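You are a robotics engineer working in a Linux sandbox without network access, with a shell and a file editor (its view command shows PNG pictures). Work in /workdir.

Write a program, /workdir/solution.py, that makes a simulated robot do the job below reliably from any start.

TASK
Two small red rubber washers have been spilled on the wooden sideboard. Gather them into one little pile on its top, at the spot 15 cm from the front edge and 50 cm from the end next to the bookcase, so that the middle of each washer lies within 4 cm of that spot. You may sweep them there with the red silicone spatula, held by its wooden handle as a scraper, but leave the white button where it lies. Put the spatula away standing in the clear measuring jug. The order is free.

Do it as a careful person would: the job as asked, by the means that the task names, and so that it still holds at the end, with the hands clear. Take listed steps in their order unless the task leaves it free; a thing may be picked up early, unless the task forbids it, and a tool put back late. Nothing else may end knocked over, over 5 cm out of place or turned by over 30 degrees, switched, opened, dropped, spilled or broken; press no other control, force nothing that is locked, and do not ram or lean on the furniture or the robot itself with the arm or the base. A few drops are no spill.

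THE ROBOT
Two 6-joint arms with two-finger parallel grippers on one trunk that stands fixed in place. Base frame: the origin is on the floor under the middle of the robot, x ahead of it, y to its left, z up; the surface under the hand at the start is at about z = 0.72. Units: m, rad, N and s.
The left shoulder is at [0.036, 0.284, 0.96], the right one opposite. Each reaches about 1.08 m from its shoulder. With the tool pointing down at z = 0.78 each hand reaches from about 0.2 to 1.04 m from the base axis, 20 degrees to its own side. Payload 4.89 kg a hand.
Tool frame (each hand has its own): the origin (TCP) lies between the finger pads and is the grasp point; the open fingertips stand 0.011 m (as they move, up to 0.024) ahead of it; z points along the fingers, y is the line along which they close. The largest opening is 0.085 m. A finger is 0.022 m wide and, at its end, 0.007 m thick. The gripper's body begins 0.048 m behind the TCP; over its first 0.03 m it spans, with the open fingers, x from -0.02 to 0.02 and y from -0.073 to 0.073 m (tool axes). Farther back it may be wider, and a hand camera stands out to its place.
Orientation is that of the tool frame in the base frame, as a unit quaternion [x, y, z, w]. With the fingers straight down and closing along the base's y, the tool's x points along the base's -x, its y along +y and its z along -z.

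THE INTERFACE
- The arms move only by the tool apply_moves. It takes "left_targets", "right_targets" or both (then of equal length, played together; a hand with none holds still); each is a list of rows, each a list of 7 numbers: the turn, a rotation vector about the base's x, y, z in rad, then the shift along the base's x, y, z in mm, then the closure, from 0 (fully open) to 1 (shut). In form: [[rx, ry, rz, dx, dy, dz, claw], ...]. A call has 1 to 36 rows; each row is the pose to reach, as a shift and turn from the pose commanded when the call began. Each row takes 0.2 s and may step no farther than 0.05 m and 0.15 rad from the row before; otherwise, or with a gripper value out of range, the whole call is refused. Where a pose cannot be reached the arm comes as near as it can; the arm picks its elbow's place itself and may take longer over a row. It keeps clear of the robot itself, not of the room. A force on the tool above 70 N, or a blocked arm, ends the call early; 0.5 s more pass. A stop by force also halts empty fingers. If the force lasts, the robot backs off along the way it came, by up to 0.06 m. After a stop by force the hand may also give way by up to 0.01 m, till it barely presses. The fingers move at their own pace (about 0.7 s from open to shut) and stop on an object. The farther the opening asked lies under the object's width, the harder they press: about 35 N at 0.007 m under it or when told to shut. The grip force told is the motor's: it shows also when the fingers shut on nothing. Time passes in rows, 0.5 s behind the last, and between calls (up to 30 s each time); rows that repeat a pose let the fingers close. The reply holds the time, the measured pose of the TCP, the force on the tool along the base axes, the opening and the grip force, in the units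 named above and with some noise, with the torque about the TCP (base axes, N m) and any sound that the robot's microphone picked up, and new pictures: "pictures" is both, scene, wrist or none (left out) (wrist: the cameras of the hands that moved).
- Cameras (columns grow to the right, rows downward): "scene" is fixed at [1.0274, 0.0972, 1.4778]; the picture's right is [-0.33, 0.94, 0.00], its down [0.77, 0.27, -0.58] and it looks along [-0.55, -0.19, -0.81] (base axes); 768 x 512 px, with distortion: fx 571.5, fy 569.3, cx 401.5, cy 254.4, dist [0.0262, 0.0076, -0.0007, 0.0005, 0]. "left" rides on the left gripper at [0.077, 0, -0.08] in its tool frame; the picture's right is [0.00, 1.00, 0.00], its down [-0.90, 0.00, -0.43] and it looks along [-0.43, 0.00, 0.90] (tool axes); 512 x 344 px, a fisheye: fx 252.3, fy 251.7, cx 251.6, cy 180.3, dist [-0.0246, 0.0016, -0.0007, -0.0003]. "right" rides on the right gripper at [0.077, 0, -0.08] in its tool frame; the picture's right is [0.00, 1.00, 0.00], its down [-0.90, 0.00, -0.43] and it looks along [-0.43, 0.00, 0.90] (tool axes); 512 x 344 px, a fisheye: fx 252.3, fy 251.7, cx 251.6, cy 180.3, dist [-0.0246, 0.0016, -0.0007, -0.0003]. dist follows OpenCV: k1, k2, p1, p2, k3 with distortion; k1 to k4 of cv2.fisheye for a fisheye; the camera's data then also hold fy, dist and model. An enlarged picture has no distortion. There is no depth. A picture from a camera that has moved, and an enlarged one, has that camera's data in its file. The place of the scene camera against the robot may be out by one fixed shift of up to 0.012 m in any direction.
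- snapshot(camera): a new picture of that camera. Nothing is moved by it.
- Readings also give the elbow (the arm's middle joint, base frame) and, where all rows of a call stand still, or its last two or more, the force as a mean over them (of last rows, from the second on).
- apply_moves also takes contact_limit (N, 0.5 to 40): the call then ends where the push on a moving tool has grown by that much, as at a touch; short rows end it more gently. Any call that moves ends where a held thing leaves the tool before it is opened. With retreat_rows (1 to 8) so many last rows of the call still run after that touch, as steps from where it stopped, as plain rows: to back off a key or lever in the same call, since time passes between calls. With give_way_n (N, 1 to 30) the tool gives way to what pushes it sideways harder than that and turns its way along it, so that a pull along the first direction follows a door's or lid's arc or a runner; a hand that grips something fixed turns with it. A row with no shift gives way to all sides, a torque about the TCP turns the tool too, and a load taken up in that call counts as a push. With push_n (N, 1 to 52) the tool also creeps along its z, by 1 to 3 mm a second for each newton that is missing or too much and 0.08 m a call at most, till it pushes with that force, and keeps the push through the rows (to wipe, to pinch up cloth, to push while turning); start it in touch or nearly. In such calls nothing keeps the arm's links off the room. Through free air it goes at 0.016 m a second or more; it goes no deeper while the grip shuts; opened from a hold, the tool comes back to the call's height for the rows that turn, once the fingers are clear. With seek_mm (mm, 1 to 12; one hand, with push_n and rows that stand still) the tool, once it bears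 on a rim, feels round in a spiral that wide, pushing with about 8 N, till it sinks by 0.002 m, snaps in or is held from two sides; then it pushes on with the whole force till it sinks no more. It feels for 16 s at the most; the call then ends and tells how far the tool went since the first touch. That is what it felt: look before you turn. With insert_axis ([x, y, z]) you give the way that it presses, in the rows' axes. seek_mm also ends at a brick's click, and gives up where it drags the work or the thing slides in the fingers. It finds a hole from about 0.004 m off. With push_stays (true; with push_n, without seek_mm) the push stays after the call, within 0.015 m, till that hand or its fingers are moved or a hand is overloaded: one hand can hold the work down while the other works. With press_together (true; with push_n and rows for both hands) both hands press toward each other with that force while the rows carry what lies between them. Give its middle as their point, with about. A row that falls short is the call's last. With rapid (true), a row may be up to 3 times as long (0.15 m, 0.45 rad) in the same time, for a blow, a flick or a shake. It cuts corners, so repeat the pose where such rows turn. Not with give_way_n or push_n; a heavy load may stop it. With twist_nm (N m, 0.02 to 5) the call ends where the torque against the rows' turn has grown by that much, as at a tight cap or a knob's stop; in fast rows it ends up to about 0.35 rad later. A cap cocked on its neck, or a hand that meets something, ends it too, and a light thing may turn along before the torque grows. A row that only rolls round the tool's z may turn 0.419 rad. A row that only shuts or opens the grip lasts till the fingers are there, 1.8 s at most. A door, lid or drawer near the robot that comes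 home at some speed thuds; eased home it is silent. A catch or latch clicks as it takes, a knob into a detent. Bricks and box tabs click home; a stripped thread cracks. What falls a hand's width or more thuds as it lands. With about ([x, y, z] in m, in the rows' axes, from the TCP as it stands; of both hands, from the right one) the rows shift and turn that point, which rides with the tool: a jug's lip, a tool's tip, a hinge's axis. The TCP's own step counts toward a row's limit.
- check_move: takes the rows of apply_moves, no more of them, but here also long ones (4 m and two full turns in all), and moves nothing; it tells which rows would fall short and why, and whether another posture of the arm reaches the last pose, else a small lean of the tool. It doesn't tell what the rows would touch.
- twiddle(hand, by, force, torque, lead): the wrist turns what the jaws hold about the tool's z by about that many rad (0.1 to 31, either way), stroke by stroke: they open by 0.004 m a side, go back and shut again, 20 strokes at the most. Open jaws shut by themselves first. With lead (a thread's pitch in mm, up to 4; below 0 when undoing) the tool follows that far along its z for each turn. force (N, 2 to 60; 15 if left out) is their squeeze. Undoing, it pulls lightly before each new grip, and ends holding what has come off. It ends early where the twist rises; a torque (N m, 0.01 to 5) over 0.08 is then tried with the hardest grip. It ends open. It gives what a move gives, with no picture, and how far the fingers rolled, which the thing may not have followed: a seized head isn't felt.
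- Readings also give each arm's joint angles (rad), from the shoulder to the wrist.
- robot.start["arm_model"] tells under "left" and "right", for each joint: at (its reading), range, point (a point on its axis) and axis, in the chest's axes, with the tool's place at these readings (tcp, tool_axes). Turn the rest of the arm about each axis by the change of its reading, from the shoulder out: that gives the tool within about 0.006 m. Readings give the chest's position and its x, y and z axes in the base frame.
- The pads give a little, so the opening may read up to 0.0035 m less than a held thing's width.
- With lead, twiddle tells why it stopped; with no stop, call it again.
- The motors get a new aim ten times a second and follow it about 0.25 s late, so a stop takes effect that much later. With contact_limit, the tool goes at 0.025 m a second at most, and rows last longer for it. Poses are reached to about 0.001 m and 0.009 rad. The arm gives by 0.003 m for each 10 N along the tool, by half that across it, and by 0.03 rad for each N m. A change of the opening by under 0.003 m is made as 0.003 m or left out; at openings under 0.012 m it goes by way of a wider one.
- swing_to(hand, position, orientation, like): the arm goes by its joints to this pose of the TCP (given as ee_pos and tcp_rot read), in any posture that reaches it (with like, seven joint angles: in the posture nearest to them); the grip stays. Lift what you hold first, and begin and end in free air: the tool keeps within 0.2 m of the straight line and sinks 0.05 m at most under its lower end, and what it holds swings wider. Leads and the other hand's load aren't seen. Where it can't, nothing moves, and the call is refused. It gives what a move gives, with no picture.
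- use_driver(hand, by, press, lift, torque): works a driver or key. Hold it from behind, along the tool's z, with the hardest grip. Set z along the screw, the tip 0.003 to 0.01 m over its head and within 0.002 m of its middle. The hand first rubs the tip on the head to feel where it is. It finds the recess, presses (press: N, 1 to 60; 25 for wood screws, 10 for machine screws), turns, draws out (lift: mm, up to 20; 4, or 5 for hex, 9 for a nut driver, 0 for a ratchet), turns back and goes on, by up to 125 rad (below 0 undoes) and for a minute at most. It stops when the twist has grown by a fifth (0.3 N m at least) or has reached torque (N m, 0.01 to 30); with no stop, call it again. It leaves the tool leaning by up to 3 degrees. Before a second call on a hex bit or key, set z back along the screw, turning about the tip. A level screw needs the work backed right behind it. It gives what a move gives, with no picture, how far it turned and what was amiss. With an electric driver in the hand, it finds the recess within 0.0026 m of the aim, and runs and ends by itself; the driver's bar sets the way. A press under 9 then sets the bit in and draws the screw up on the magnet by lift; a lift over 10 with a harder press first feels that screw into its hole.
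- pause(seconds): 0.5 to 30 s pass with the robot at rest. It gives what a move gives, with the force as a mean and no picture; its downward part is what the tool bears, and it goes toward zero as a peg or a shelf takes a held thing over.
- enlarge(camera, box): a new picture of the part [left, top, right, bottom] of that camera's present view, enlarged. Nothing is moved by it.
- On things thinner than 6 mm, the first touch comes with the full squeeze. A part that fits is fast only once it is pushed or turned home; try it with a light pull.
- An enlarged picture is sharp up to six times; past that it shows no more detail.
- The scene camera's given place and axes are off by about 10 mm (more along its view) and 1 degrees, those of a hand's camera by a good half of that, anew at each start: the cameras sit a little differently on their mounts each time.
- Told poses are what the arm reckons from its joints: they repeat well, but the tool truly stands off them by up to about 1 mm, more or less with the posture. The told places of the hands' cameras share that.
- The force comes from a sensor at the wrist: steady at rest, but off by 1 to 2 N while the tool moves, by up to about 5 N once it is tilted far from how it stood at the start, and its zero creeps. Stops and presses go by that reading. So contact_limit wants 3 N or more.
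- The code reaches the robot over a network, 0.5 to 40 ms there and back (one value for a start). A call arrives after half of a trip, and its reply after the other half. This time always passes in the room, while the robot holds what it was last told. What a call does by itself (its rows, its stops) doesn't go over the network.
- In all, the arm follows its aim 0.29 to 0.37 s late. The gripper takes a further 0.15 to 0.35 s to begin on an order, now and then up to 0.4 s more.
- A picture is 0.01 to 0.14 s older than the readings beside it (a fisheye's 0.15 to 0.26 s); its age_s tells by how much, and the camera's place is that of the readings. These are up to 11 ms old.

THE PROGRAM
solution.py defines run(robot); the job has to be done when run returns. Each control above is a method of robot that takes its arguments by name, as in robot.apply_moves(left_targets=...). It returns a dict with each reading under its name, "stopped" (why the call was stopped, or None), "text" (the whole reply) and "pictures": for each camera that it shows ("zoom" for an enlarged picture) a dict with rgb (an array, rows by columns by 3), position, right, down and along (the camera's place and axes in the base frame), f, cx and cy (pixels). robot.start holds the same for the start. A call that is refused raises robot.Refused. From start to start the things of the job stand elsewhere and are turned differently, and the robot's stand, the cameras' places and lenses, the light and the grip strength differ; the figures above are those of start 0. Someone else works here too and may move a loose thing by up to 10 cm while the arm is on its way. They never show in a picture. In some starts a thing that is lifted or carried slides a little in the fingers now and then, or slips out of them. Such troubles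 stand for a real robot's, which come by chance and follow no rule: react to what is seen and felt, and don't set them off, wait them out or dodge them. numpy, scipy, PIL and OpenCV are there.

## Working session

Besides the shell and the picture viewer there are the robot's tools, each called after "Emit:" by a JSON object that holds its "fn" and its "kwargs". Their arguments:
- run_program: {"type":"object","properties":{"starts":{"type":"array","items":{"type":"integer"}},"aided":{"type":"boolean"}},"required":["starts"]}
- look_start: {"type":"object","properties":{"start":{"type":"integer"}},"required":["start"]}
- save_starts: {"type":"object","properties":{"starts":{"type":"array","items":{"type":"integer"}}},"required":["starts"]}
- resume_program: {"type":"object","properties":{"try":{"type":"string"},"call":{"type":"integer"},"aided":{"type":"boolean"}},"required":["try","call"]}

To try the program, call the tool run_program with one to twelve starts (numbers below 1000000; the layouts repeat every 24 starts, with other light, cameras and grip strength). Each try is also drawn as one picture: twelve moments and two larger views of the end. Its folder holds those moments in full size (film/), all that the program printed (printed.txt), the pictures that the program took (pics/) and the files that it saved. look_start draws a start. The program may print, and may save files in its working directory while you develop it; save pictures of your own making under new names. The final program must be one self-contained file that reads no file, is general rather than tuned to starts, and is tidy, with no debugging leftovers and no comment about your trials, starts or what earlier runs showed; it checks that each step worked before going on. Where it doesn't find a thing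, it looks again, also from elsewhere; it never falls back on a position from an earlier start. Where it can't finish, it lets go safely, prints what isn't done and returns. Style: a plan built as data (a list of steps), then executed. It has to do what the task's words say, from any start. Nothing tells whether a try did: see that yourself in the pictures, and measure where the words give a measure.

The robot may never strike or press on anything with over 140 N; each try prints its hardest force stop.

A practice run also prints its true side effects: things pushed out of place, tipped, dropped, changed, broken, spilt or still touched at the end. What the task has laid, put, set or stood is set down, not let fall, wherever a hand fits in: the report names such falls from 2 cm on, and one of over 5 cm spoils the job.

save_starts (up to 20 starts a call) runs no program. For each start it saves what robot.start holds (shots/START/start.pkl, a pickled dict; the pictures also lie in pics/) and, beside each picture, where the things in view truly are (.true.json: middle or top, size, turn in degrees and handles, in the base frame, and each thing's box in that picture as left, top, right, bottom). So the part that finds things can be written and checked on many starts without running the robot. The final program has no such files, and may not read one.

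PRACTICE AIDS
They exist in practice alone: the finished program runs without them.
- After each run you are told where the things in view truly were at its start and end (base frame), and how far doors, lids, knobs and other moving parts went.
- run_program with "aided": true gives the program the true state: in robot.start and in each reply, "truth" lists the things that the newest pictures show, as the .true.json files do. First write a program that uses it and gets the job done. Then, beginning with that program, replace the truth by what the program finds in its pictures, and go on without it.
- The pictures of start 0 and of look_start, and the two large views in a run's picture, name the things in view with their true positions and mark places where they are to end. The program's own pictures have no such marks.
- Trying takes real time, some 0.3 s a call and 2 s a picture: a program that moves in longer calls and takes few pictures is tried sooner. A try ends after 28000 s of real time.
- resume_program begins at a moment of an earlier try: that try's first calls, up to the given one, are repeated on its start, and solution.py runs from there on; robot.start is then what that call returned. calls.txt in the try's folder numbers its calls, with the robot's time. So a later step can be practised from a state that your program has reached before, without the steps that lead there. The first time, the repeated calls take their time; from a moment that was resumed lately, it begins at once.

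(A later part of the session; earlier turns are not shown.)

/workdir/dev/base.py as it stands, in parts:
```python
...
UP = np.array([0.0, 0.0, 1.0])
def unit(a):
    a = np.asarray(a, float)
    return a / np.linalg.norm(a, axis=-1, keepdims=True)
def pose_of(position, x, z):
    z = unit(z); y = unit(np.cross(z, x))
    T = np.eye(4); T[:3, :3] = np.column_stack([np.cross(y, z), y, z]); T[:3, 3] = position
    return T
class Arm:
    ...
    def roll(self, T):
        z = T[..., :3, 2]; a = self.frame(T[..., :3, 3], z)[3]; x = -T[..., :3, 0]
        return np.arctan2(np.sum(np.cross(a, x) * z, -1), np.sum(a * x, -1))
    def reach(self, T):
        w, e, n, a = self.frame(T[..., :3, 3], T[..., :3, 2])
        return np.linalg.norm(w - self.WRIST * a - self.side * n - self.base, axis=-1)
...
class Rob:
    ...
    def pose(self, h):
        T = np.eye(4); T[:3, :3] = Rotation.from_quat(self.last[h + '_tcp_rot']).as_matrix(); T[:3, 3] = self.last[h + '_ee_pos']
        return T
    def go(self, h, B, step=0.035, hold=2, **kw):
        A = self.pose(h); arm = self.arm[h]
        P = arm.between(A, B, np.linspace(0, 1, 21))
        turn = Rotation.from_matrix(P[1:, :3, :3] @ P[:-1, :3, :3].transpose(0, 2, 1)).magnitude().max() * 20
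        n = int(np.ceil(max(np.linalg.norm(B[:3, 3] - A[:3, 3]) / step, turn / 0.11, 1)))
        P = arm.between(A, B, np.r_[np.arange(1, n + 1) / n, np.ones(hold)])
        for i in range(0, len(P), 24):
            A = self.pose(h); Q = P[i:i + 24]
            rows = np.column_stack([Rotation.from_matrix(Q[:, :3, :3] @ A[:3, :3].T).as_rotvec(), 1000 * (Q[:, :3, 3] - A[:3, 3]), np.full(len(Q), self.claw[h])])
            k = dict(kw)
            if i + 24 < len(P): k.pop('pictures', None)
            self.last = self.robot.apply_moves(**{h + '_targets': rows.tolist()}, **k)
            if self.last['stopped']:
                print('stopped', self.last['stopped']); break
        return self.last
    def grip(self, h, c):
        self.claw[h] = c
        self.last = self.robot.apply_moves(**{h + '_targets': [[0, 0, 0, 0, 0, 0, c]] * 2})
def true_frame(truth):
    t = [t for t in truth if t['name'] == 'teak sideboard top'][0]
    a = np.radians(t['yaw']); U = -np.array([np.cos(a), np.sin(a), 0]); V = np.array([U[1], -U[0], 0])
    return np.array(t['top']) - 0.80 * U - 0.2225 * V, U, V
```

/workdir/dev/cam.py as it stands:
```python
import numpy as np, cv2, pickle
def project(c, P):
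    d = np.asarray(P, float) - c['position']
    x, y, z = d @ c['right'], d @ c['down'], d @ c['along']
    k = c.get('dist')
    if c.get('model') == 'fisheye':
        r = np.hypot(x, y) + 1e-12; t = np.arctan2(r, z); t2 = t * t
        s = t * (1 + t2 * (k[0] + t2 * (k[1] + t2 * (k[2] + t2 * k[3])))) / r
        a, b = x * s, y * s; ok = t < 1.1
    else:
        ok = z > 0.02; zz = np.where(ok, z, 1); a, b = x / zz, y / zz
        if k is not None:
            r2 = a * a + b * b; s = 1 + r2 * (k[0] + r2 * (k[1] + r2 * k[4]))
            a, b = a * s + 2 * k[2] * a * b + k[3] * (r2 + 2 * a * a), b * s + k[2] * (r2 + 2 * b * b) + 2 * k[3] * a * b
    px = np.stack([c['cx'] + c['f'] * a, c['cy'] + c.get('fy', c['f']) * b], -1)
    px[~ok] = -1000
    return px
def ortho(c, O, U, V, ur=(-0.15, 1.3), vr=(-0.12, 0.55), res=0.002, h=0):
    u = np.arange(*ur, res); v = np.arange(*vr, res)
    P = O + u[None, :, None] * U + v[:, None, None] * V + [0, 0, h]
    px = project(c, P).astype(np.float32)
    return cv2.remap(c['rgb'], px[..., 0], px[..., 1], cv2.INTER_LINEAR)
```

View /tmp/b.png

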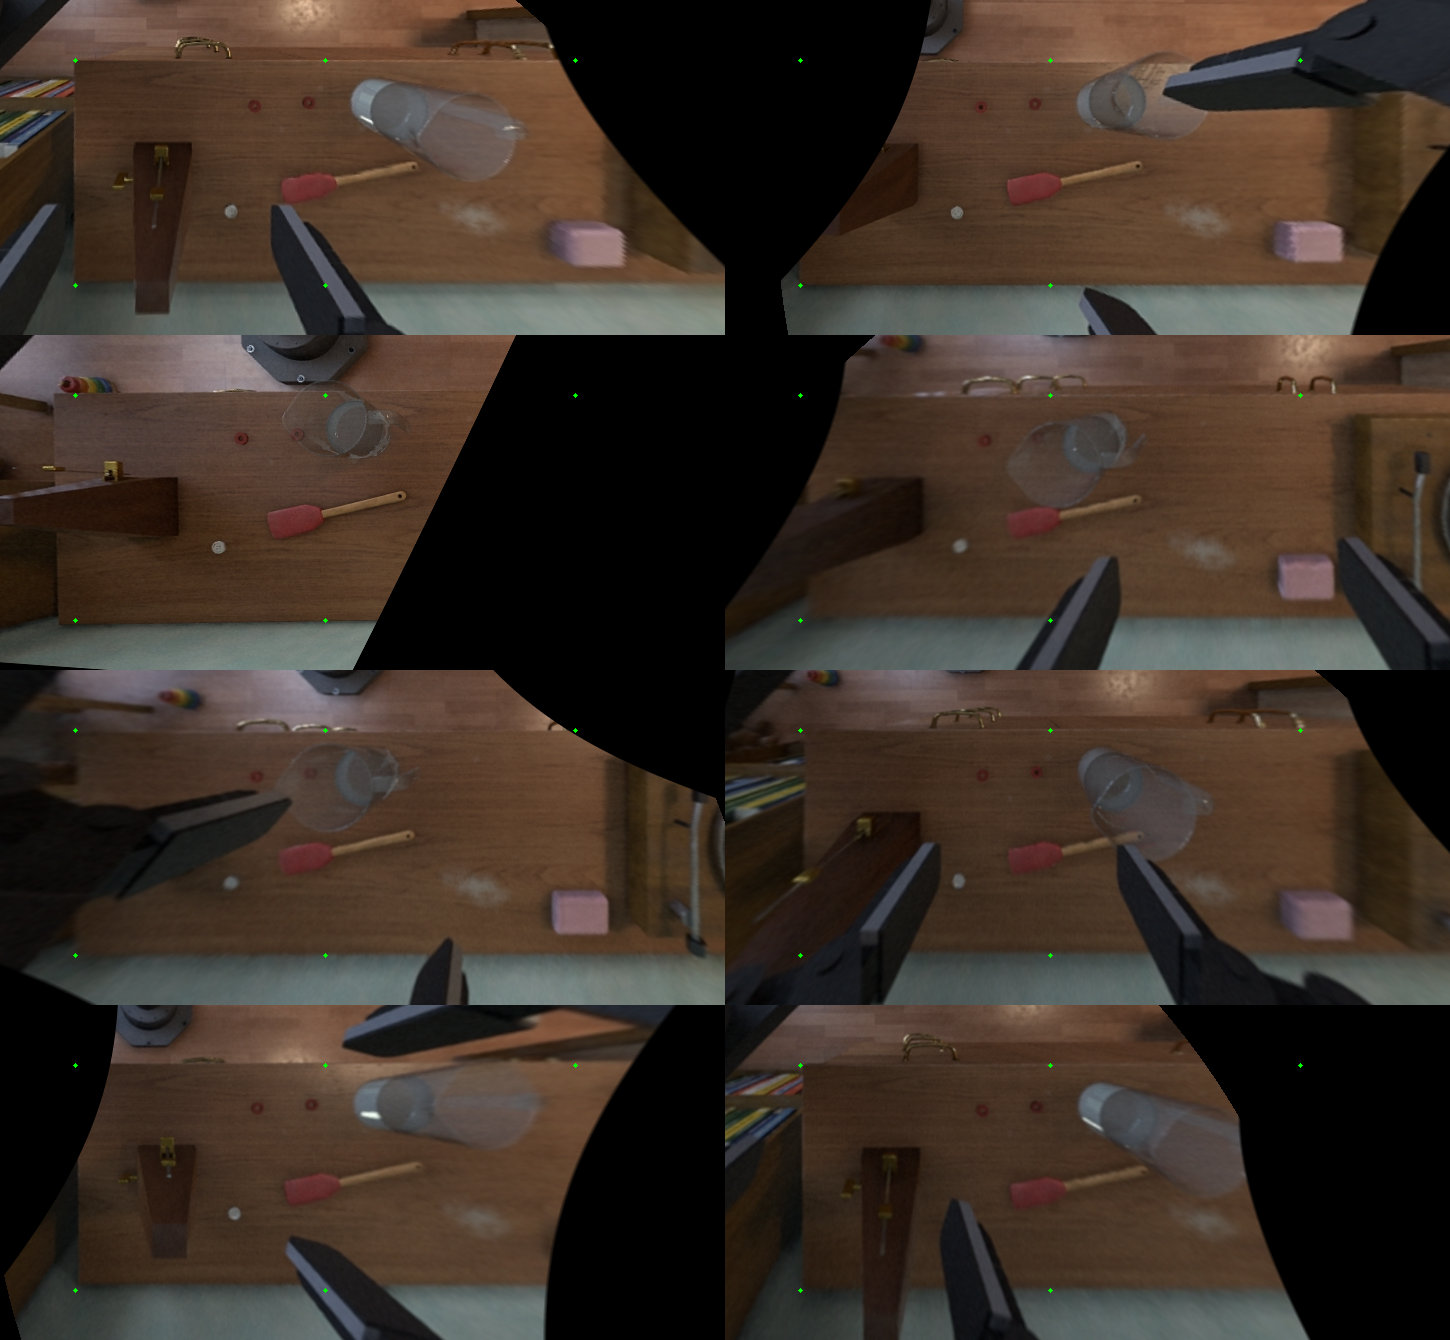

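```bash
cd /workdir
cat > dev/exp_phys.py <<'E'
def run(robot):
    R = Rob(robot); tr = robot.start['truth']
    O, U, V = true_frame(tr)
    at = lambda u, v, h: O + u * U + v * V + h * UP
    get = lambda n, t=None: [x for x in (t or tr) if x['name'] == n]
    def zoom(p, half=60):
        c = robot.start['pictures']['scene']; d = np.array(p) - c['position']; z = d @ c['along']
        u, v = c['cx'] + c['f'] * (d @ c['right']) / z, c['cy'] + c['f'] * (d @ c['down']) / z
        return robot.enlarge(camera='scene', box=[int(max(0, u - 1.5 * half)), int(max(0, v - half)), int(min(768, u + 1.5 * half)), int(min(512, v + half))])
    def go(T, **k):
        r = R.go('left', T, **k)
        print('reach %.3f roll %.0f err %s F %s w %.4f %s' % (R.arm['left'].reach(T), np.degrees(R.arm['left'].roll(T)), np.round(1000 * (R.pose('left')[:3, 3] - T[:3, 3]), 1), r['left_force'], r['left_grip_width'], r['stopped']))
        return r
    def show(r):
        for t in r['truth']:
            if t['name'] in ('tap washer', 'silicone spatula', 'water jug'): print('   ', {k: v for k, v in t.items() if k != 'size'})
    def up(T, d):
        T = T.copy(); T[2, 3] += d; return T
    T = R.pose('right'); T[2, 3] = 1.12; R.go('right', T, hold=0)
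    R.go('right', pose_of(R.arm['right'].base + [0.35, 0.134, 0.42], [-1, 0, 0], -UP))
    s = get('silicone spatula')[0]; a = np.radians(s['yaw']); d = np.array([np.cos(a), np.sin(a), 0]); c = np.array(s['centre'])
    lean = np.radians(60)
    tip = c + 0.133 * d; tip[2] = 0.7265
    p = tip - 0.235 * d; p[2] = 0.72 + 0.0223
    G = pose_of(p, UP, d * np.sin(lean) - UP * np.cos(lean))
    R.claw['left'] = 0.5
    go(up(G, 0.2)); go(up(G, 0.03), pictures='both')
    go(up(G, -0.01), step=0.002, contact_limit=4)
    print('touch dz', R.pose('left')[2, 3] - G[2, 3])
    G2 = up(R.pose('left'), 0.003); go(G2); zoom(p)
    R.grip('left', 1.0); print(R.last['left_grip_width'], R.last['left_grip_force'], R.last['left_force'])
    S = pose_of(tip, UP, d); hold = np.linalg.inv(R.pose('left')) @ S
    print('tip in tool', hold[:3, 3])
    show(go(up(G, 0.04), pictures='both'))
    go(up(G, 0.2))
    def blade(p, face, axis=-UP): return pose_of(p, face, axis) @ np.linalg.inv(hold)
    goal = at(0.5, 0.15, 0)
    ws = sorted([np.array(w['centre']) * [1, 1, 0] + [0, 0, 0.72] for w in get('tap washer')], key=lambda w: np.linalg.norm(w - goal))
    for i, w in enumerate(ws):
        if i == 0:
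            legs = [w, goal + 0.013 * U]
        else:
            legs = [w, at(0.28, 0.085, 0), goal - 0.013 * U]
        for w0, w1 in zip(legs, legs[1:]):
            e = unit(w1 - w0); face = e if e @ V < 0.5 else -e
            B = blade(w0 - 0.025 * e, face)
            go(up(B, 0.10)); show(go(up(B, 0.012), pictures='both'))
            go(up(B, -0.008), step=0.001, contact_limit=3)
            dz = R.pose('left')[2, 3] - B[2, 3]; print('tip touch dz', dz, R.last['text'][:0])
            for k in range(4):
                r = go(up(B, dz + 0.0007 * k)); print('   mean F', robot.pause(seconds=0.5)['left_force'])
            zoom(w0, 40)
            E = up(blade(w1 - 0.014 * e, face), dz + 0.002)
            show(go(E, step=0.01, pictures='both')); zoom(w1, 40)
            go(up(E, 0.10))
    j = np.array(get('water jug')[0]['top'])
    e = unit((j - R.arm['left'].base) * [1, 1, 0]); ph = np.radians(20); ax = e * np.sin(ph) - UP * np.cos(ph)
    go(up(E, 0.2))
    go(blade(j + 0.17 * UP, -e, ax), pictures='both')
    go(blade(j - 0.12 * ax, -e, ax)); go(blade(j - 0.015 * ax, -e, ax), pictures='both')
    go(blade(j + 0.01 * ax, -e, ax), step=0.001, contact_limit=3)
    show(zoom(j + 0.1 * UP, 100))
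    R.grip('left', 0.5); show(zoom(j + 0.1 * UP, 100))
    T = R.pose('left'); T[:3, 3] -= 0.08 * T[:3, 2]; show(go(T, pictures='both'))
    go(up(T, 0.1))
E
cat dev/base.py dev/exp_phys.py > solution.py
```

```text
(no output)
```

Emit:
{"fn": "run_program", "kwargs": {"starts": [13], "aided": true}}

```text
start 13: the program ran to its end; ended at 124 s after 72 calls; force stops 0; side effects: none; picture: runs/006_start13/film.png
truly, at the start (base frame, m): tap washer middle [0.353, -0.402, 0.722], turned 130.0 degrees; teak sideboard top top [0.971, 0.019, 0.72], turned -135.0 degrees; tap washer middle [0.628, -0.13, 0.722], turned 93.0 degrees; silicone spatula middle [0.732, -0.073, 0.726], turned -45.0 degrees; water jug top [0.938, 0.104, 0.724], turned -115.0 degrees; metronome rod middle [0.486, -0.373, 0.855], turned to 0.0 degrees (shut -32.0, open 32.0); metronome middle [0.53, -0.417, 0.825], turned -135.0 degrees; metronome catch middle [0.481, -0.368, 0.782], slid to 0.0 (shut 0.0, open 0.04); coat button middle [0.665, -0.395, 0.722], turned 45.0 degrees; metronome key middle [0.476, -0.471, 0.75], turned to 0.0 degrees (shut 0.0, open 360.0)
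truly, at the end (base frame, m): tap washer middle [0.371, -0.385, 0.722], turned 131.0 degrees; teak sideboard top top [0.971, 0.019, 0.72], turned -135.0 degrees; tap washer middle [0.628, -0.131, 0.722], turned 92.0 degrees; silicone spatula middle [0.894, 0.12, 0.85], turned -20.0 degrees; measuring jug middle [0.931, 0.091, 0.792], turned -116.0 degrees; book middle [0.338, -0.687, 1.216], turned -135.0 degrees
truly, parts that move: metronome rod turns from -32 (shut) to 32 (open) degrees: 0 at the start, 0 to 0 on the way, 0 at the end; metronome catch slides from 0 (shut) to 40 (open) mm: 0 at the start, 0 to 0 on the way, 0 at the end; metronome key turns from 0 (shut) to 360 (open) degrees: 0 at the start, 0 to 0 on the way, 0 at the end; top teak sideboard drawer slides from 0 (shut) to 338 (open) mm: 0 at the start, 0 to 0 on the way, 0 at the end; right teak sideboard door turns from 0 (shut) to 108 (open) degrees: 0 at the start, 0 to 0 on the way, 0 at the end; middle teak sideboard drawer slides from 0 (shut) to 338 (open) mm: 0 at the start, 0 to 0 on the way, 0 at the end; record player tone arm turns from 0 (shut) to 44 (open) degrees: 0 at the start, 0 to 0 on the way, 0 at the end
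0.835 roll 131 err [-25.  -10.5  -0.6] F [0.8, -2.1, -2.0] w 0.0175 None
    {'name': 'tap washer', 'centre': [0.371, -0.385, 0.722], 'yaw': 131.0, 'tilt': 0, 'foot_top_z': [0.72, 0.724]}
    {'name': 'tap washer', 'centre': [0.628, -0.131, 0.722], 'yaw': 92.0, 'tilt': 0, 'foot_top_z': [0.72, 0.724]}
    {'name': 'silicone spatula', 'centre': [0.664, -0.168, 0.857], 'yaw': -14.0, 'tilt': 89, 'foot_top_z': [0.724, 0.99], 'handles': [[0.664, -0.167, 0.906]]}
    {'name': 'water jug', 'top': [0.938, 0.104, 0.724], 'yaw': -115.0}
reach 0.868 roll 131 err [-24.7  -9.5 -95.1] F [0.5, -2.1, -1.3] w 0.0175 None
reach 0.910 roll 131 err [ -24.9   -7.  -185.7] F [0.2, -2.5, -1.4] w 0.0175 None
reach 0.617 roll 8 err [ 0.7 -0.1  0.3] F [2.1, -0.1, 1.8] w 0.0173 None
reach 0.558 roll 8 err [-0.6 -0.1  0.4] F [4.0, -1.1, 3.2] w 0.0173 None
reach 0.572 roll 8 err [ 0.1 -0.2 -1. ] F [1.5, -0.3, 1.2] w 0.0173 None
reach 0.579 roll 8 err [-0.7 -0.2 -0.1] F [1.9, -1.2, 1.2] w 0.0173 None
    {'name': 'tap washer', 'centre': [0.371, -0.385, 0.722], 'yaw': 131.0, 'tilt': 0, 'foot_top_z': [0.72, 0.724]}
    {'name': 'tap washer', 'centre': [0.628, -0.131, 0.722], 'yaw': 92.0, 'tilt': 0, 'foot_top_z': [0.72, 0.724]}
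    {'name': 'silicone spatula', 'centre': [0.893, 0.12, 0.858], 'yaw': -20.0, 'tilt': 111, 'foot_top_z': [0.731, 0.985], 'handles': [[0.875, 0.126, 0.903]]}
    {'name': 'water jug', 'top': [0.937, 0.104, 0.724], 'yaw': -116.0}
    {'name': 'tap washer', 'centre': [0.371, -0.385, 0.722], 'yaw': 131.0, 'tilt': 0, 'foot_top_z': [0.72, 0.724]}
    {'name': 'tap washer', 'centre': [0.628, -0.131, 0.722], 'yaw': 92.0, 'tilt': 0, 'foot_top_z': [0.72, 0.724]}
    {'name': 'silicone spatula', 'centre': [0.894, 0.12, 0.85], 'yaw': -20.0, 'tilt': 110, 'foot_top_z': [0.722, 0.977], 'handles': [[0.878, 0.126, 0.896]]}
    {'name': 'water jug', 'top': [0.937, 0.104, 0.724], 'yaw': -116.0}
reach 0.524 roll 9 err [0.1 0.5 0.3] F [2.5, -1.2, 2.1] w 0.0424 None
    {'name': 'tap washer', 'centre': [0.371, -0.385, 0.722], 'yaw': 131.0, 'tilt': 0, 'foot_top_z': [0.72, 0.724]}
    {'name': 'tap washer', 'centre': [0.628, -0.131, 0.722], 'yaw': 92.0, 'tilt': 0, 'foot_top_z': [0.72, 0.724]}
    {'name': 'silicone spatula', 'centre': [0.894, 0.12, 0.85], 'yaw': -20.0, 'tilt': 110, 'foot_top_z': [0.722, 0.977], 'handles': [[0.878, 0.126, 0.896]]}
    {'name': 'water jug', 'top': [0.937, 0.104, 0.724], 'yaw': -116.0}
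reach 0.552 roll 9 err [ 0.4 -0.6 -0.1] F [1.5, -1.0, 2.5] w 0.0424 None
```

```bash
cd /workdir; grep -v "water jug" runs/006_start13/printed.txt | sed "s/'name': //; s/'foot_top_z'/z/" | cut -c1-170 | head -90; ls runs/006_start13/pics | grep png | tr '\n' ' '
```

```text
reach 0.456 roll -165 err [ 0.2  0.3 -0.9] F [2.3, -2.2, 1.3] w 0.0432 None
reach 0.479 roll -165 err [ 0.5 -0.1  0.2] F [2.7, -1.8, 0.9] w 0.0432 None
stopped stopped in row 19 (left hand): the force on the tool changed by as much as was asked; the commanded pose now lies on the row's line, as far along as the tool got
reach 0.493 roll -165 err [ 0.1 -0.2  8.3] F [1.9, -1.9, 2.1] w 0.0432 stopped in row 19 (left hand): the force on the tool changed by as much as was asked; the commanded
touch dz -0.0016999999999999238
reach 0.489 roll -165 err [ 0.3 -0.1  0. ] F [1.7, -1.8, 1.1] w 0.0432 None
0.0163 35.3 [1.8, -1.9, 1.3]
tip in tool [ 0.10150677 -0.00090552  0.21219566]
reach 0.476 roll -165 err [0.  0.2 0. ] F [2.2, -1.9, 1.0] w 0.0173 None
    {'tap washer', 'centre': [0.353, -0.402, 0.722], 'yaw': 130.0, 'tilt': 0, z: [0.72, 0.724]}
    {'tap washer', 'centre': [0.628, -0.13, 0.722], 'yaw': 93.0, 'tilt': 0, z: [0.72, 0.724]}
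    {'silicone spatula', 'centre': [0.732, -0.072, 0.764], 'yaw': -44.0, 'tilt': 1, z: [0.756, 0.772], 'handles': [[0.697, -0.038, 0.765]]}
reach 0.456 roll -165 err [-0.1  0.2 -0.1] F [2.1, -2.1, 0.0] w 0.0173 None
reach 0.633 roll -36 err [ 0.4  0.3 -0.3] F [1.5, 0.0, 0.3] w 0.0168 None
reach 0.602 roll -36 err [-0.3 -0.3  0.1] F [1.5, 0.2, 1.4] w 0.0175 None
    {'tap washer', 'centre': [0.353, -0.402, 0.722], 'yaw': 130.0, 'tilt': 0, z: [0.72, 0.724]}
    {'tap washer', 'centre': [0.628, -0.13, 0.722], 'yaw': 93.0, 'tilt': 0, z: [0.72, 0.724]}
    {'silicone spatula', 'centre': [0.608, -0.129, 0.865], 'yaw': 6.0, 'tilt': 93, z: [0.732, 0.999], 'handles': [[0.605, -0.129, 0.914]]}
stopped stopped in row 12 (left hand): the force on the tool changed by as much as was asked; the commanded pose now lies on the row's line, as far along as the tool got
reach 0.596 roll -36 err [-0.2  0.2 11.6] F [1.4, 0.4, 3.1] w 0.0180 stopped in row 12 (left hand): the force on the tool changed by as much as was asked; the commanded p
tip touch dz 0.0035887555434932494 
reach 0.599 roll -36 err [ 0.6 -0.3 -0.1] F [1.2, -0.1, 1.1] w 0.0180 None
   mean F [1.1, -0.2, 0.8]
reach 0.599 roll -36 err [-0.4 -0.1 -0. ] F [1.6, -0.4, 1.1] w 0.0180 None
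   mean F [2.0, -0.2, 1.2]
reach 0.600 roll -36 err [-0.6  0.3  0.1] F [1.7, 0.0, 0.6] w 0.0180 None
   mean F [1.7, 0.1, 0.6]
reach 0.600 roll -36 err [ 0.5 -0.4  0.2] F [1.0, 0.3, 1.2] w 0.0180 None
   mean F [1.2, 0.7, 1.3]
reach 0.665 roll -31 err [ 0.3 -0.   0. ] F [1.6, -0.2, 0.9] w 0.0180 None
    {'tap washer', 'centre': [0.353, -0.402, 0.722], 'yaw': 130.0, 'tilt': 0, z: [0.72, 0.724]}
    {'tap washer', 'centre': [0.628, -0.131, 0.722], 'yaw': 92.0, 'tilt': 0, z: [0.72, 0.724]}
    {'silicone spatula', 'centre': [0.708, -0.132, 0.859], 'yaw': -1.0, 'tilt': 93, z: [0.725, 0.992], 'handles': [[0.705, -0.132, 0.908]]}
reach 0.697 roll -31 err [-0.   0.2 -0.2] F [1.1, -0.1, 1.3] w 0.0180 None
reach 0.779 roll 80 err [ 0.7 -0.3 -0.2] F [1.0, -2.5, -1.1] w 0.0175 None
reach 0.750 roll 80 err [-0.4 -0.   0.1] F [-0.7, -1.8, -0.9] w 0.0175 None
    {'tap washer', 'centre': [0.353, -0.402, 0.722], 'yaw': 130.0, 'tilt': 0, z: [0.72, 0.724]}
    {'tap washer', 'centre': [0.628, -0.131, 0.722], 'yaw': 92.0, 'tilt': 0, z: [0.72, 0.724]}
    {'silicone spatula', 'centre': [0.332, -0.423, 0.865], 'yaw': -134.0, 'tilt': 93, z: [0.732, 0.998], 'handles': [[0.334, -0.421, 0.914]]}
stopped stopped in row 16 (left hand): the force on the tool changed by as much as was asked; the commanded pose now lies on the row's line, as far along as the tool got
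reach 0.745 roll 80 err [0.2 0.7 7.9] F [1.1, -0.8, -0.1] w 0.0175 stopped in row 16 (left hand): the force on the tool changed by as much as was asked; the commanded pos
tip touch dz -0.00011124445650678716 
reach 0.747 roll 80 err [-0.2 -0.1 -0.2] F [0.0, -1.4, -0.8] w 0.0175 None
   mean F [-0.2, -1.8, -0.9]
reach 0.747 roll 80 err [-0.2 -0.  -0.1] F [-0.2, -1.4, -1.5] w 0.0175 None
   mean F [0.0, -1.4, -1.6]
reach 0.747 roll 80 err [ 0.7 -0.5  0. ] F [0.7, -1.8, -1.7] w 0.0175 None
   mean F [0.6, -1.6, -1.4]
reach 0.747 roll 80 err [-0.3 -0.1  0.3] F [0.2, -1.3, -2.0] w 0.0175 None
   mean F [0.3, -1.5, -1.9]
reach 0.713 roll 99 err [-0.1 -0.4  0. ] F [-0.2, -2.0, -1.3] w 0.0175 None
    {'tap washer', 'centre': [0.371, -0.385, 0.722], 'yaw': 131.0, 'tilt': 0, z: [0.72, 0.724]}
    {'tap washer', 'centre': [0.628, -0.131, 0.722], 'yaw': 92.0, 'tilt': 0, z: [0.72, 0.724]}
    {'silicone spatula', 'centre': [0.491, -0.268, 0.857], 'yaw': -130.0, 'tilt': 96, z: [0.724, 0.99], 'handles': [[0.494, -0.264, 0.906]]}
reach 0.749 roll 99 err [-0.1  0.  -0.3] F [-0.4, -2.6, -1.6] w 0.0175 None
reach 0.787 roll 116 err [ 0.3 -0.1 -0.4] F [0.5, -2.2, -1.0] w 0.0175 None
reach 0.755 roll 116 err [-0.   0.3  0.2] F [0.0, -1.0, -1.0] w 0.0175 None
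    {'tap washer', 'centre': [0.371, -0.385, 0.722], 'yaw': 131.0, 'tilt': 0, z: [0.72, 0.724]}
    {'tap washer', 'centre': [0.628, -0.131, 0.722], 'yaw': 92.0, 'tilt': 0, z: [0.72, 0.724]}
    {'silicone spatula', 'centre': [0.487, -0.262, 0.876], 'yaw': -7.0, 'tilt': 90, z: [0.743, 1.009], 'handles': [[0.487, -0.262, 0.925]]}
reach 0.749 roll 116 err [-0.2 -0.1 -0. ] F [0.6, -1.4, -1.6] w 0.0175 None
tip touch dz -0.008011244456506805 
reach 0.749 roll 116 err [-0.2 -0.1  0. ] F [0.7, -1.8, -1.7] w 0.0175 None
   mean F [0.4, -1.7, -1.8]
reach 0.749 roll 116 err [-0.2 -0.4  0.1] F [0.7, -1.8, -1.9] w 0.0175 None
   mean F [0.7, -2.0, -2.2]
reach 0.749 roll 116 err [0.2 0.7 0.3] F [0.1, -1.6, -1.7] w 0.0175 None
   mean F [-0.1, -1.4, -1.9]
reach 0.750 roll 116 err [-0.2 -0.2 -0.8] F [0.3, -2.2, -2.2] w 0.0175 None
   mean F [0.2, -2.4, -2.3]
reach 0.835 roll 131 err [-25.  -10.5  -0.6] F [0.8, -2.1, -2.0] w 0.0175 None
    {'tap washer', 'centre': [0.371, -0.385, 0.722], 'yaw': 131.0, 'tilt': 0, z: [0.72, 0.724]}
    {'tap washer', 'centre': [0.628, -0.131, 0.722], 'yaw': 92.0, 'tilt': 0, z: [0.72, 0.724]}
    {'silicone spatula', 'centre': [0.664, -0.168, 0.857], 'yaw': -14.0, 'tilt': 89, z: [0.724, 0.99], 'handles': [[0.664, -0.167, 0.906]]}
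reach 0.868 roll 131 err [-24.7  -9.5 -95.1] F [0.5, -2.1, -1.3] w 0.0175 None
reach 0.910 roll 131 err [ -24.9   -7.  -185.7] F [0.2, -2.5, -1.4] w 0.0175 None
reach 0.617 roll 8 err [ 0.7 -0.1  0.3] F [2.1, -0.1, 1.8] w 0.0173 None
reach 0.558 roll 8 err [-0.6 -0.1  0.4] F [4.0, -1.1, 3.2] w 0.0173 None
reach 0.572 roll 8 err [ 0.1 -0.2 -1. ] F [1.5, -0.3, 1.2] w 0.0173 None
reach 0.579 roll 8 err [-0.7 -0.2 -0.1] F [1.9, -1.2, 1.2] w 0.0173 None
    {'tap washer', 'centre': [0.371, -0.385, 0.722], 'yaw': 131.0, 'tilt': 0, z: [0.72, 0.724]}
    {'tap washer', 'centre': [0.628, -0.131, 0.722], 'yaw': 92.0, 'tilt': 0, z: [0.72, 0.724]}
    {'silicone spatula', 'centre': [0.893, 0.12, 0.858], 'yaw': -20.0, 'tilt': 111, z: [0.731, 0.985], 'handles': [[0.875, 0.126, 0.903]]}
    {'tap washer', 'centre': [0.371, -0.385, 0.722], 'yaw': 131.0, 'tilt': 0, z: [0.72, 0.724]}
    {'tap washer', 'centre': [0.628, -0.131, 0.722], 'yaw': 92.0, 'tilt': 0, z: [0.72, 0.724]}
    {'silicone spatula', 'centre': [0.894, 0.12, 0.85], 'yaw': -20.0, 'tilt': 110, z: [0.722, 0.977], 'handles': [[0.878, 0.126, 0.896]]}
reach 0.524 roll 9 err [0.1 0.5 0.3] F [2.5, -1.2, 2.1] w 0.0424 None
    {'tap washer', 'centre': [0.371, -0.385, 0.722], 'yaw': 131.0, 'tilt': 0, z: [0.72, 0.724]}
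    {'tap washer', 'centre': [0.628, -0.131, 0.722], 'yaw': 92.0, 'tilt': 0, z: [0.72, 0.724]}
    {'silicone spatula', 'centre': [0.894, 0.12, 0.85], 'yaw': -20.0, 'tilt': 110, z: [0.722, 0.977], 'handles': [[0.878, 0.126, 0.896]]}
000_left.png 000_right.png 000_scene.png 007_left.png 007_scene.png 011_zoom.png 013_left.png 013_scene.png 018_left.png 018_scene.png 030_zoom.png 031_left.png 031_scene.png 032_zoom.png 037_left.png 037_scene.png 049_zoom.png 052_left.png 052_scene.png 053_zoom.png 056_left.png 056_scene.png 068_zoom.png 071_left.png 071_scene.png 072_zoom.png 077_left.png 077_scene.png 079_left.png 079_scene.png 083_zoom.png 085_zoom.png 086_left.png 086_scene.png 
```

View /workdir/runs/006_start13/film.png

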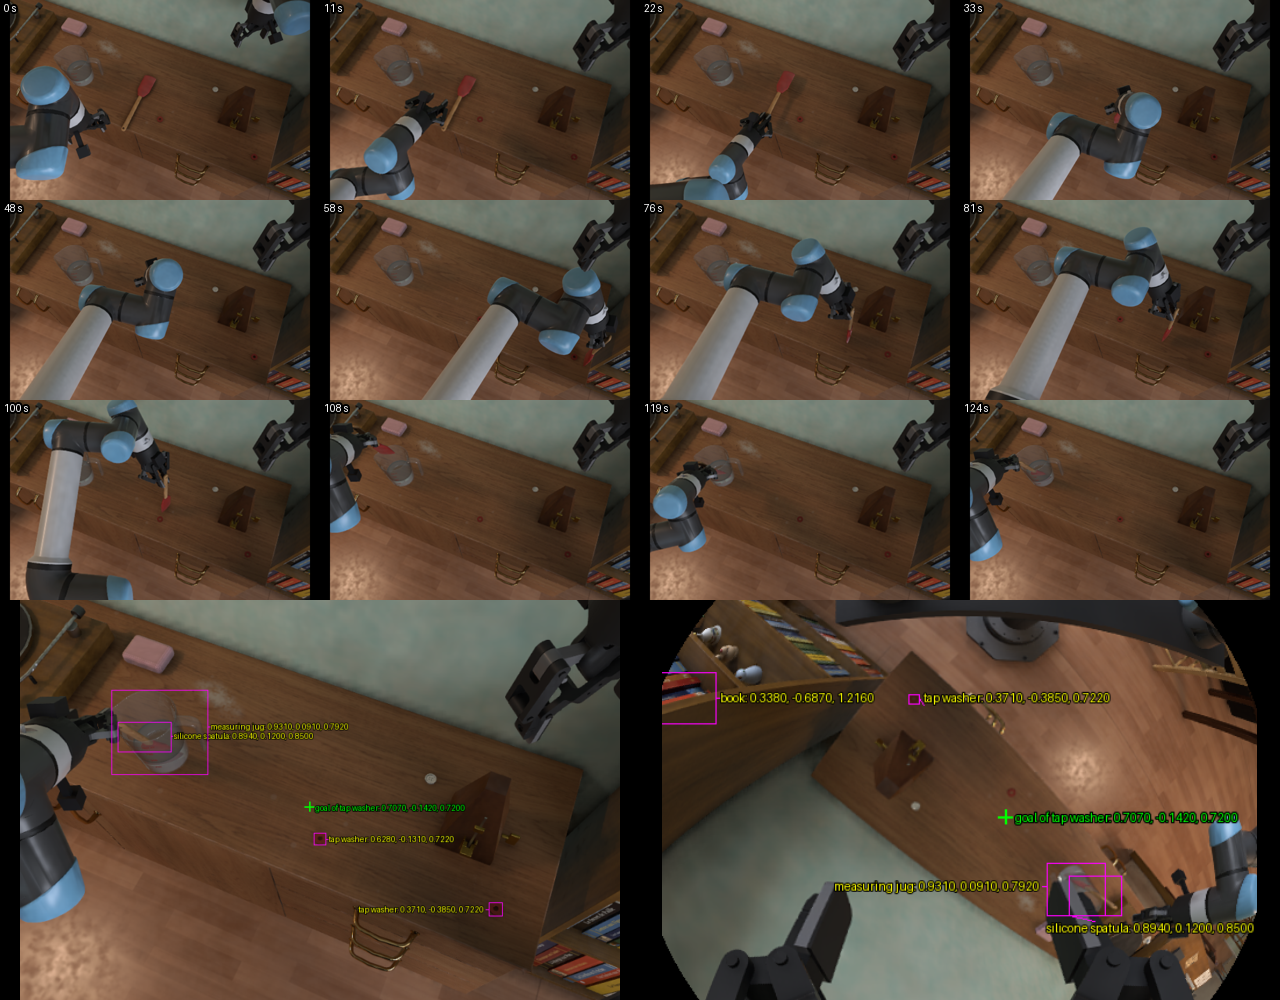

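```bash
cd /workdir; cat > dev/mont.py <<'E'
import sys
from PIL import Image
def mont(files,out='/tmp/a.png',cols=3,size=(512,344)):
    rows=(len(files)+cols-1)//cols
    M=Image.new('RGB',(cols*size[0],rows*size[1]))
    for i,f in enumerate(files): M.paste(Image.open(f).convert('RGB').resize(size),((i%cols)*size[0],(i//cols)*size[1]))
    M.save(out)
if __name__=='__main__':
    d=sys.argv[1]; mont([f'{d}/pics/{n}.png' for n in sys.argv[2:]])
E
python3 dev/mont.py runs/006_start13 007_left 013_left 018_left 037_left 049_zoom 052_left 056_left 077_left 079_left
```

```text
(no output)
```

View /tmp/a.png

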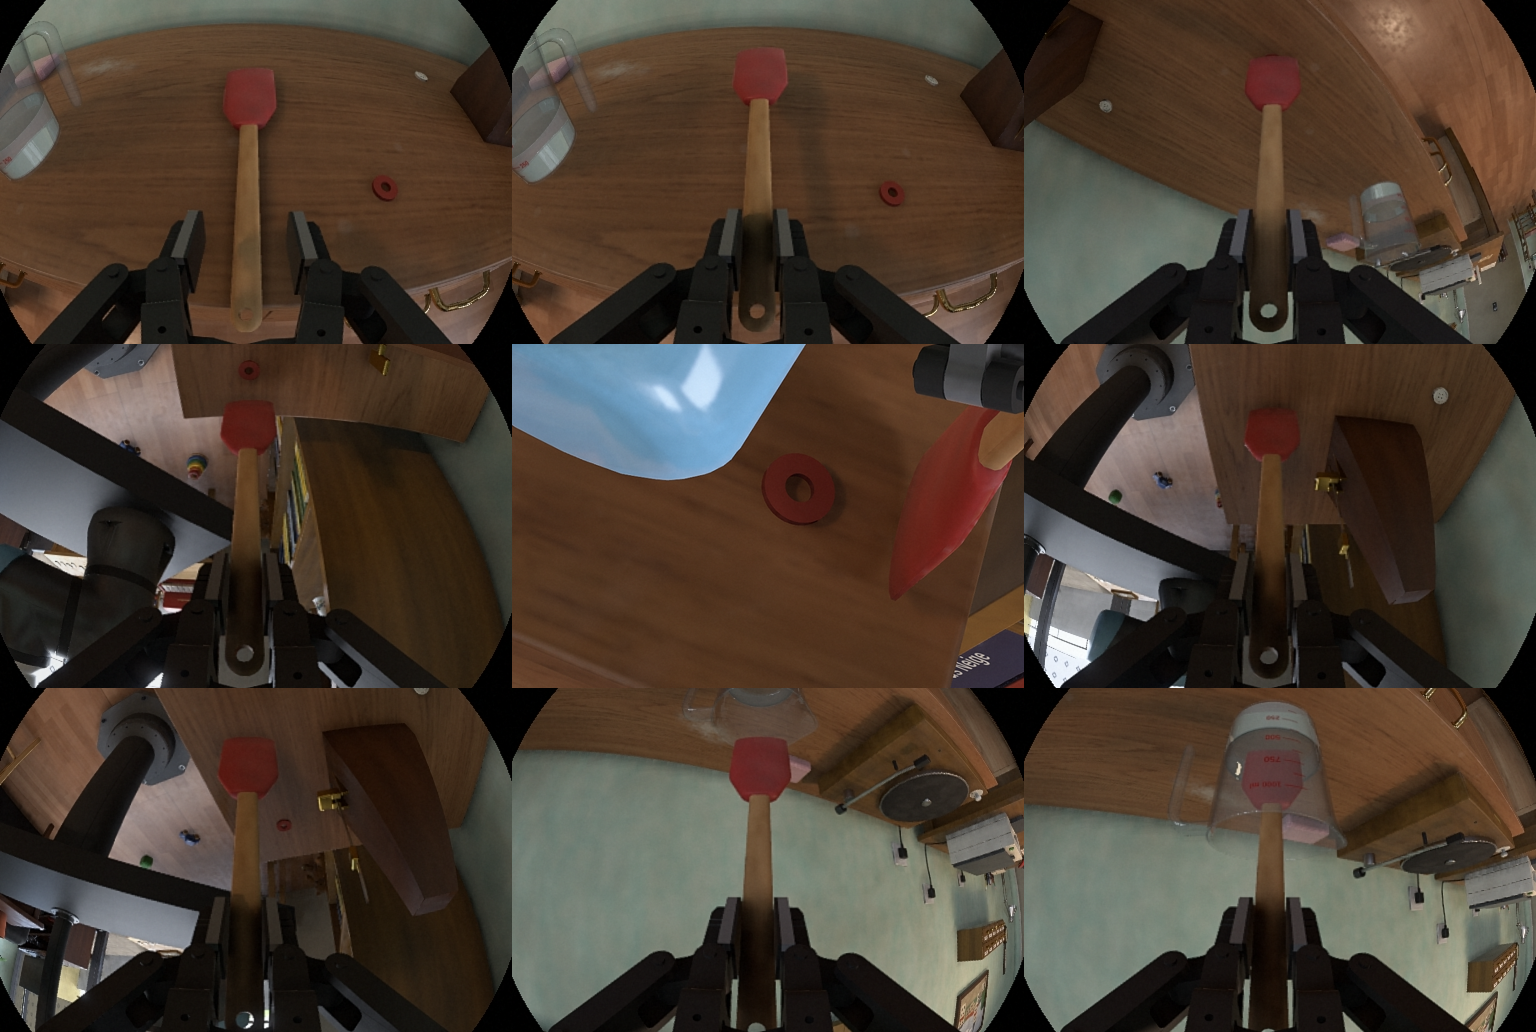

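```bash
cd /workdir
cat > dev/exp_push.py <<'E'
def run(robot):
    R = Rob(robot); tr = robot.start['truth']
    O, U, V = true_frame(tr)
    at = lambda u, v, h: O + u * U + v * V + h * UP
    get = lambda n, t=None: [x for x in (t or tr) if x['name'] == n]
    def go(T, **k): return R.go('left', T, **k)
    def up(T, d):
        T = T.copy(); T[2, 3] += d; return T
    T = R.pose('right'); T[2, 3] = 1.12; R.go('right', T, hold=0)
    R.go('right', pose_of(R.arm['right'].base + [0.35, 0.134, 0.42], [-1, 0, 0], -UP))
    s = get('silicone spatula')[0]; a = np.radians(s['yaw']); d = np.array([np.cos(a), np.sin(a), 0]); c = np.array(s['centre'])
    lean = np.radians(60)
    tip = c + 0.133 * d; tip[2] = 0.7265
    p = tip - 0.230 * d; p[2] = 0.72 + 0.0215
    G = pose_of(p, UP, d * np.sin(lean) - UP * np.cos(lean))
    R.claw['left'] = 0.5
    go(up(G, 0.2)); go(up(G, 0.03)); go(G, step=0.005)
    R.grip('left', 1.0)
    hold = np.linalg.inv(R.pose('left')) @ pose_of(tip, UP, d)
    piv = hold[:3, 3] - 0.22 * hold[:3, 2]
    go(up(G, 0.04)); r = go(up(G, 0.15), pictures='wrist')
    w = min([np.array(x['centre']) for x in get('tap washer')], key=lambda w: w[1])
    def update(r):
        nonlocal hold, w
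        s = get('silicone spatula', r['truth'])[0]
        c = (np.linalg.inv(R.pose('left')) @ np.r_[s['centre'], 1])[:3]
        ax = unit(c - piv); hold = pose_of(c + 0.133 * ax, [1, 0, 0], ax)
        w = min([np.array(x['centre']) for x in get('tap washer', r['truth'])], key=lambda x: np.linalg.norm(x - w))
        return 'alpha %.1f L %.4f' % (np.degrees(np.arctan2(ax[0], ax[2])), np.linalg.norm(hold[:3, 3] - piv))
    print(update(r))
    for tilt, clear, step in EXPS:
        w0 = w * [1, 1, 0] + [0, 0, 0.72]
        u0 = (w0 - O) @ U
        w1 = at(0.62 if u0 < 0.52 else 0.42, 0.10, 0)
        e = unit(w1 - w0); t = np.radians(tilt)
        face = U * np.sign(e @ U) * 0 + (e if e @ U > 0 else -e)
        ax = -UP * np.cos(t) + e * np.sin(t)
        blade = lambda p: pose_of(p, face, ax) @ np.linalg.inv(hold)
        go(up(blade(w0 - 0.03 * e), 0.04)); a0 = update(go(up(blade(w0 - 0.03 * e), 0.02), pictures='wrist'))
        B = blade(w0 - 0.03 * e); go(up(B, 0.006))
        r = go(up(B, -0.008), step=0.001, contact_limit=3)
        dz = R.pose('left')[2, 3] - B[2, 3]; f0 = r['left_force']
        go(up(B, dz + clear), hold=1)
        E = up(blade(w1 - 0.014 * e), dz + clear)
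        r = go(E, step=step, pictures='both'); f1 = r['left_force']
        a1 = update(r); sp = get('silicone spatula', r['truth'])[0]
        print('tilt %d clear %.1f step %.0f dir %+d| dz %.1f | short %.0f side %.0f of %.0f wz %.3f| %s -> %s foot %.3f' % (tilt, clear * 1000, step * 1000, np.sign(e @ U), dz * 1000, 1000 * (w1 - w) @ e, 1000 * (w - w1) @ np.cross(UP, e), 1000 * np.linalg.norm(w1 - w0), w[2], a0, a1, sp['foot_top_z'][0]), np.round(f1, 1))
        E[:3, 3] -= 0.01 * e; go(E, hold=0); go(up(E, 0.04), hold=0)
EXPS = [(0, 0.0, 0.008), (0, 0.0, 0.008), (0, 0.001, 0.008), (0, 0.001, 0.008), (12, 0.001, 0.008), (12, 0.001, 0.008), (12, 0.002, 0.008), (12, 0.002, 0.008),
        (25, 0.001, 0.008), (25, 0.001, 0.008), (25, 0.002, 0.008), (25, 0.002, 0.008), (-10, 0.0, 0.008), (-10, 0.0, 0.008), (0, 0.002, 0.008), (0, -0.0005, 0.008)]
E
sed -i "s/print('stopped', self.last\['stopped'\]); break/break/" dev/base.py
cat dev/base.py dev/exp_push.py > solution.py
```

```text
(no output)
```

Emit:
{"fn": "run_program", "kwargs": {"starts": [15], "aided": true}}

```text
start 15: the program ran to its end; ended at 280 s after 142 calls; force stops 0; side effects: bowl scraper is still touched; picture: runs/007_start15/film.png
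truly, at the start (base frame, m): tap washer middle [0.558, -0.193, 0.722], turned -141.0 degrees; teak sideboard top top [0.936, -0.016, 0.72], turned -135.0 degrees; tap washer middle [0.809, 0.058, 0.722], turned 106.0 degrees; silicone spatula middle [0.739, -0.08, 0.726], turned -44.0 degrees; water jug top [0.988, -0.005, 0.724], turned -66.0 degrees; coat button middle [0.688, -0.373, 0.722], turned 45.0 degrees; metronome rod middle [0.451, -0.409, 0.855], turned to 0.0 degrees (shut -32.0, open 32.0); metronome middle [0.495, -0.453, 0.825], turned -135.0 degrees; metronome catch middle [0.445, -0.403, 0.782], slid to 0.0 (shut 0.0, open 0.04); top teak sideboard drawer middle [0.516, -0.341, 0.597], slid to 0.0 (shut 0.0, open 0.338)
truly, at the end (base frame, m): teak sideboard top top [0.936, -0.016, 0.72], turned -135.0 degrees; silicone spatula middle [0.701, -0.083, 0.897], turned -128.0 degrees; water jug top [0.988, -0.005, 0.724], turned -66.0 degrees; measuring jug middle [0.994, -0.018, 0.792], turned -66.0 degrees; coat button middle [0.688, -0.373, 0.722], turned 45.0 degrees
truly, parts that move: metronome rod turns from -32 (shut) to 32 (open) degrees: 0 at the start, 0 to 0 on the way, 0 at the end; metronome catch slides from 0 (shut) to 40 (open) mm: 0 at the start, 0 to 0 on the way, 0 at the end; top teak sideboard drawer slides from 0 (shut) to 338 (open) mm: 0 at the start, 0 to 0 on the way, 0 at the end; right teak sideboard door turns from 0 (shut) to 108 (open) degrees: 0 at the start, 0 to 0 on the way, 0 at the end; record player tone arm turns from 0 (shut) to 44 (open) degrees: 0 at the start, 0 to 0 on the way, 0 at the end
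alpha 29.7 L 0.2204
tilt 0 clear 0.0 step 8 dir +1| dz 0.4 | short 12 side 24 of 213 wz 0.722| alpha 28.6 L 0.2184 -> alpha 25.3 L 0.2180 foot 0.720 [ 0.4 -2.4 -2. ]
tilt 0 clear 0.0 step 8 dir -1| dz 0.3 | short 342 side 24 of 192 wz 0.722| alpha 25.5 L 0.2182 -> alpha 30.8 L 0.2188 foot 0.721 [ 1.7 -1.6 -2. ]
tilt 0 clear 1.0 step 8 dir -1| dz -0.1 | short 185 side 22 of 343 wz 0.722| alpha 30.7 L 0.2186 -> alpha 38.4 L 0.2179 foot 0.722 [ 1.4 -1.8 -3.3]
tilt 0 clear 1.0 step 8 dir -1| dz -0.3 | short 52 side 16 of 186 wz 0.722| alpha 38.5 L 0.2184 -> alpha 47.0 L 0.2182 foot 0.723 [ 1.6 -1.9 -3.3]
tilt 12 clear 1.0 step 8 dir +1| dz 3.5 | short 147 side 0 of 151 wz 0.722| alpha 46.5 L 0.2181 -> alpha 46.5 L 0.2177 foot 0.724 [ 0.7 -2.2 -3.9]
tilt 12 clear 1.0 step 8 dir +1| dz 3.3 | short 147 side -0 of 147 wz 0.722| alpha 46.8 L 0.2183 -> alpha 46.3 L 0.2184 foot 0.723 [ 1.6 -2.3 -3.2]
tilt 12 clear 2.0 step 8 dir +1| dz 3.8 | short 147 side -0 of 147 wz 0.722| alpha 46.7 L 0.2181 -> alpha 46.4 L 0.2180 foot 0.725 [ 1.4 -3.2 -3. ]
tilt 12 clear 2.0 step 8 dir +1| dz 3.3 | short 147 side -0 of 147 wz 0.722| alpha 46.7 L 0.2184 -> alpha 47.0 L 0.2179 foot 0.725 [ 1.5 -2.4 -3.3]
tilt 25 clear 1.0 step 8 dir +1| dz 3.8 | short 147 side -0 of 147 wz 0.722| alpha 46.6 L 0.2174 -> alpha 47.1 L 0.2179 foot 0.723 [ 0.6 -1.9 -2.6]
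tilt 25 clear 1.0 step 8 dir +1| dz 4.1 | short 147 side -0 of 147 wz 0.722| alpha 46.8 L 0.2175 -> alpha 46.7 L 0.2183 foot 0.723 [ 1.1 -1.7 -2.6]
tilt 25 clear 2.0 step 8 dir +1| dz 3.6 | short 147 side -0 of 147 wz 0.722| alpha 46.8 L 0.2178 -> alpha 46.5 L 0.2175 foot 0.724 [ 0.5 -2.4 -3.1]
tilt 25 clear 2.0 step 8 dir +1| dz 4.0 | short 147 side -0 of 147 wz 0.722| alpha 46.9 L 0.2174 -> alpha 47.1 L 0.2181 foot 0.724 [ 1.3 -1.4 -2.4]
tilt -10 clear 0.0 step 8 dir +1| dz 5.2 | short 147 side -0 of 147 wz 0.722| alpha 46.3 L 0.2180 -> alpha 46.0 L 0.2176 foot 0.723 [ 1.9 -3.7 -3.6]
tilt -10 clear 0.0 step 8 dir +1| dz 4.8 | short 147 side -0 of 147 wz 0.722| alpha 46.3 L 0.2185 -> alpha 46.4 L 0.2186 foot 0.724 [ 2.7 -3.3 -4.1]
tilt 0 clear 2.0 step 8 dir +1| dz 3.7 | short 147 side -0 of 147 wz 0.722| alpha 46.0 L 0.2181 -> alpha 46.5 L 0.2180 foot 0.726 [ 1.9 -3.7 -4. ]
tilt 0 clear -0.5 step 8 dir +1| dz 3.9 | short 171 side 6 of 147 wz 0.722| alpha 46.7 L 0.2182 -> alpha 40.4 L 0.2187 foot 0.723 [ 1.6 -3.8 -3.9]
```

```bash
cd /workdir; ls runs/007_start15/pics | grep left.png | tr '\n' ' '; python3 dev/mont.py runs/007_start15 $(ls runs/007_start15/pics | grep left.png | sed 's/.png//' | sed -n '3,11p')
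```

```text
000_left.png 011_left.png 016_left.png 023_left.png 027_left.png 034_left.png 038_left.png 046_left.png 050_left.png 057_left.png 061_left.png 066_left.png 070_left.png 075_left.png 079_left.png 084_left.png 088_left.png 093_left.png 097_left.png 102_left.png 106_left.png 111_left.png 115_left.png 119_left.png 123_left.png 127_left.png 131_left.png 135_left.png 139_left.png 143_left.png 147_left.png 151_left.png 155_left.png 159_left.png 
```

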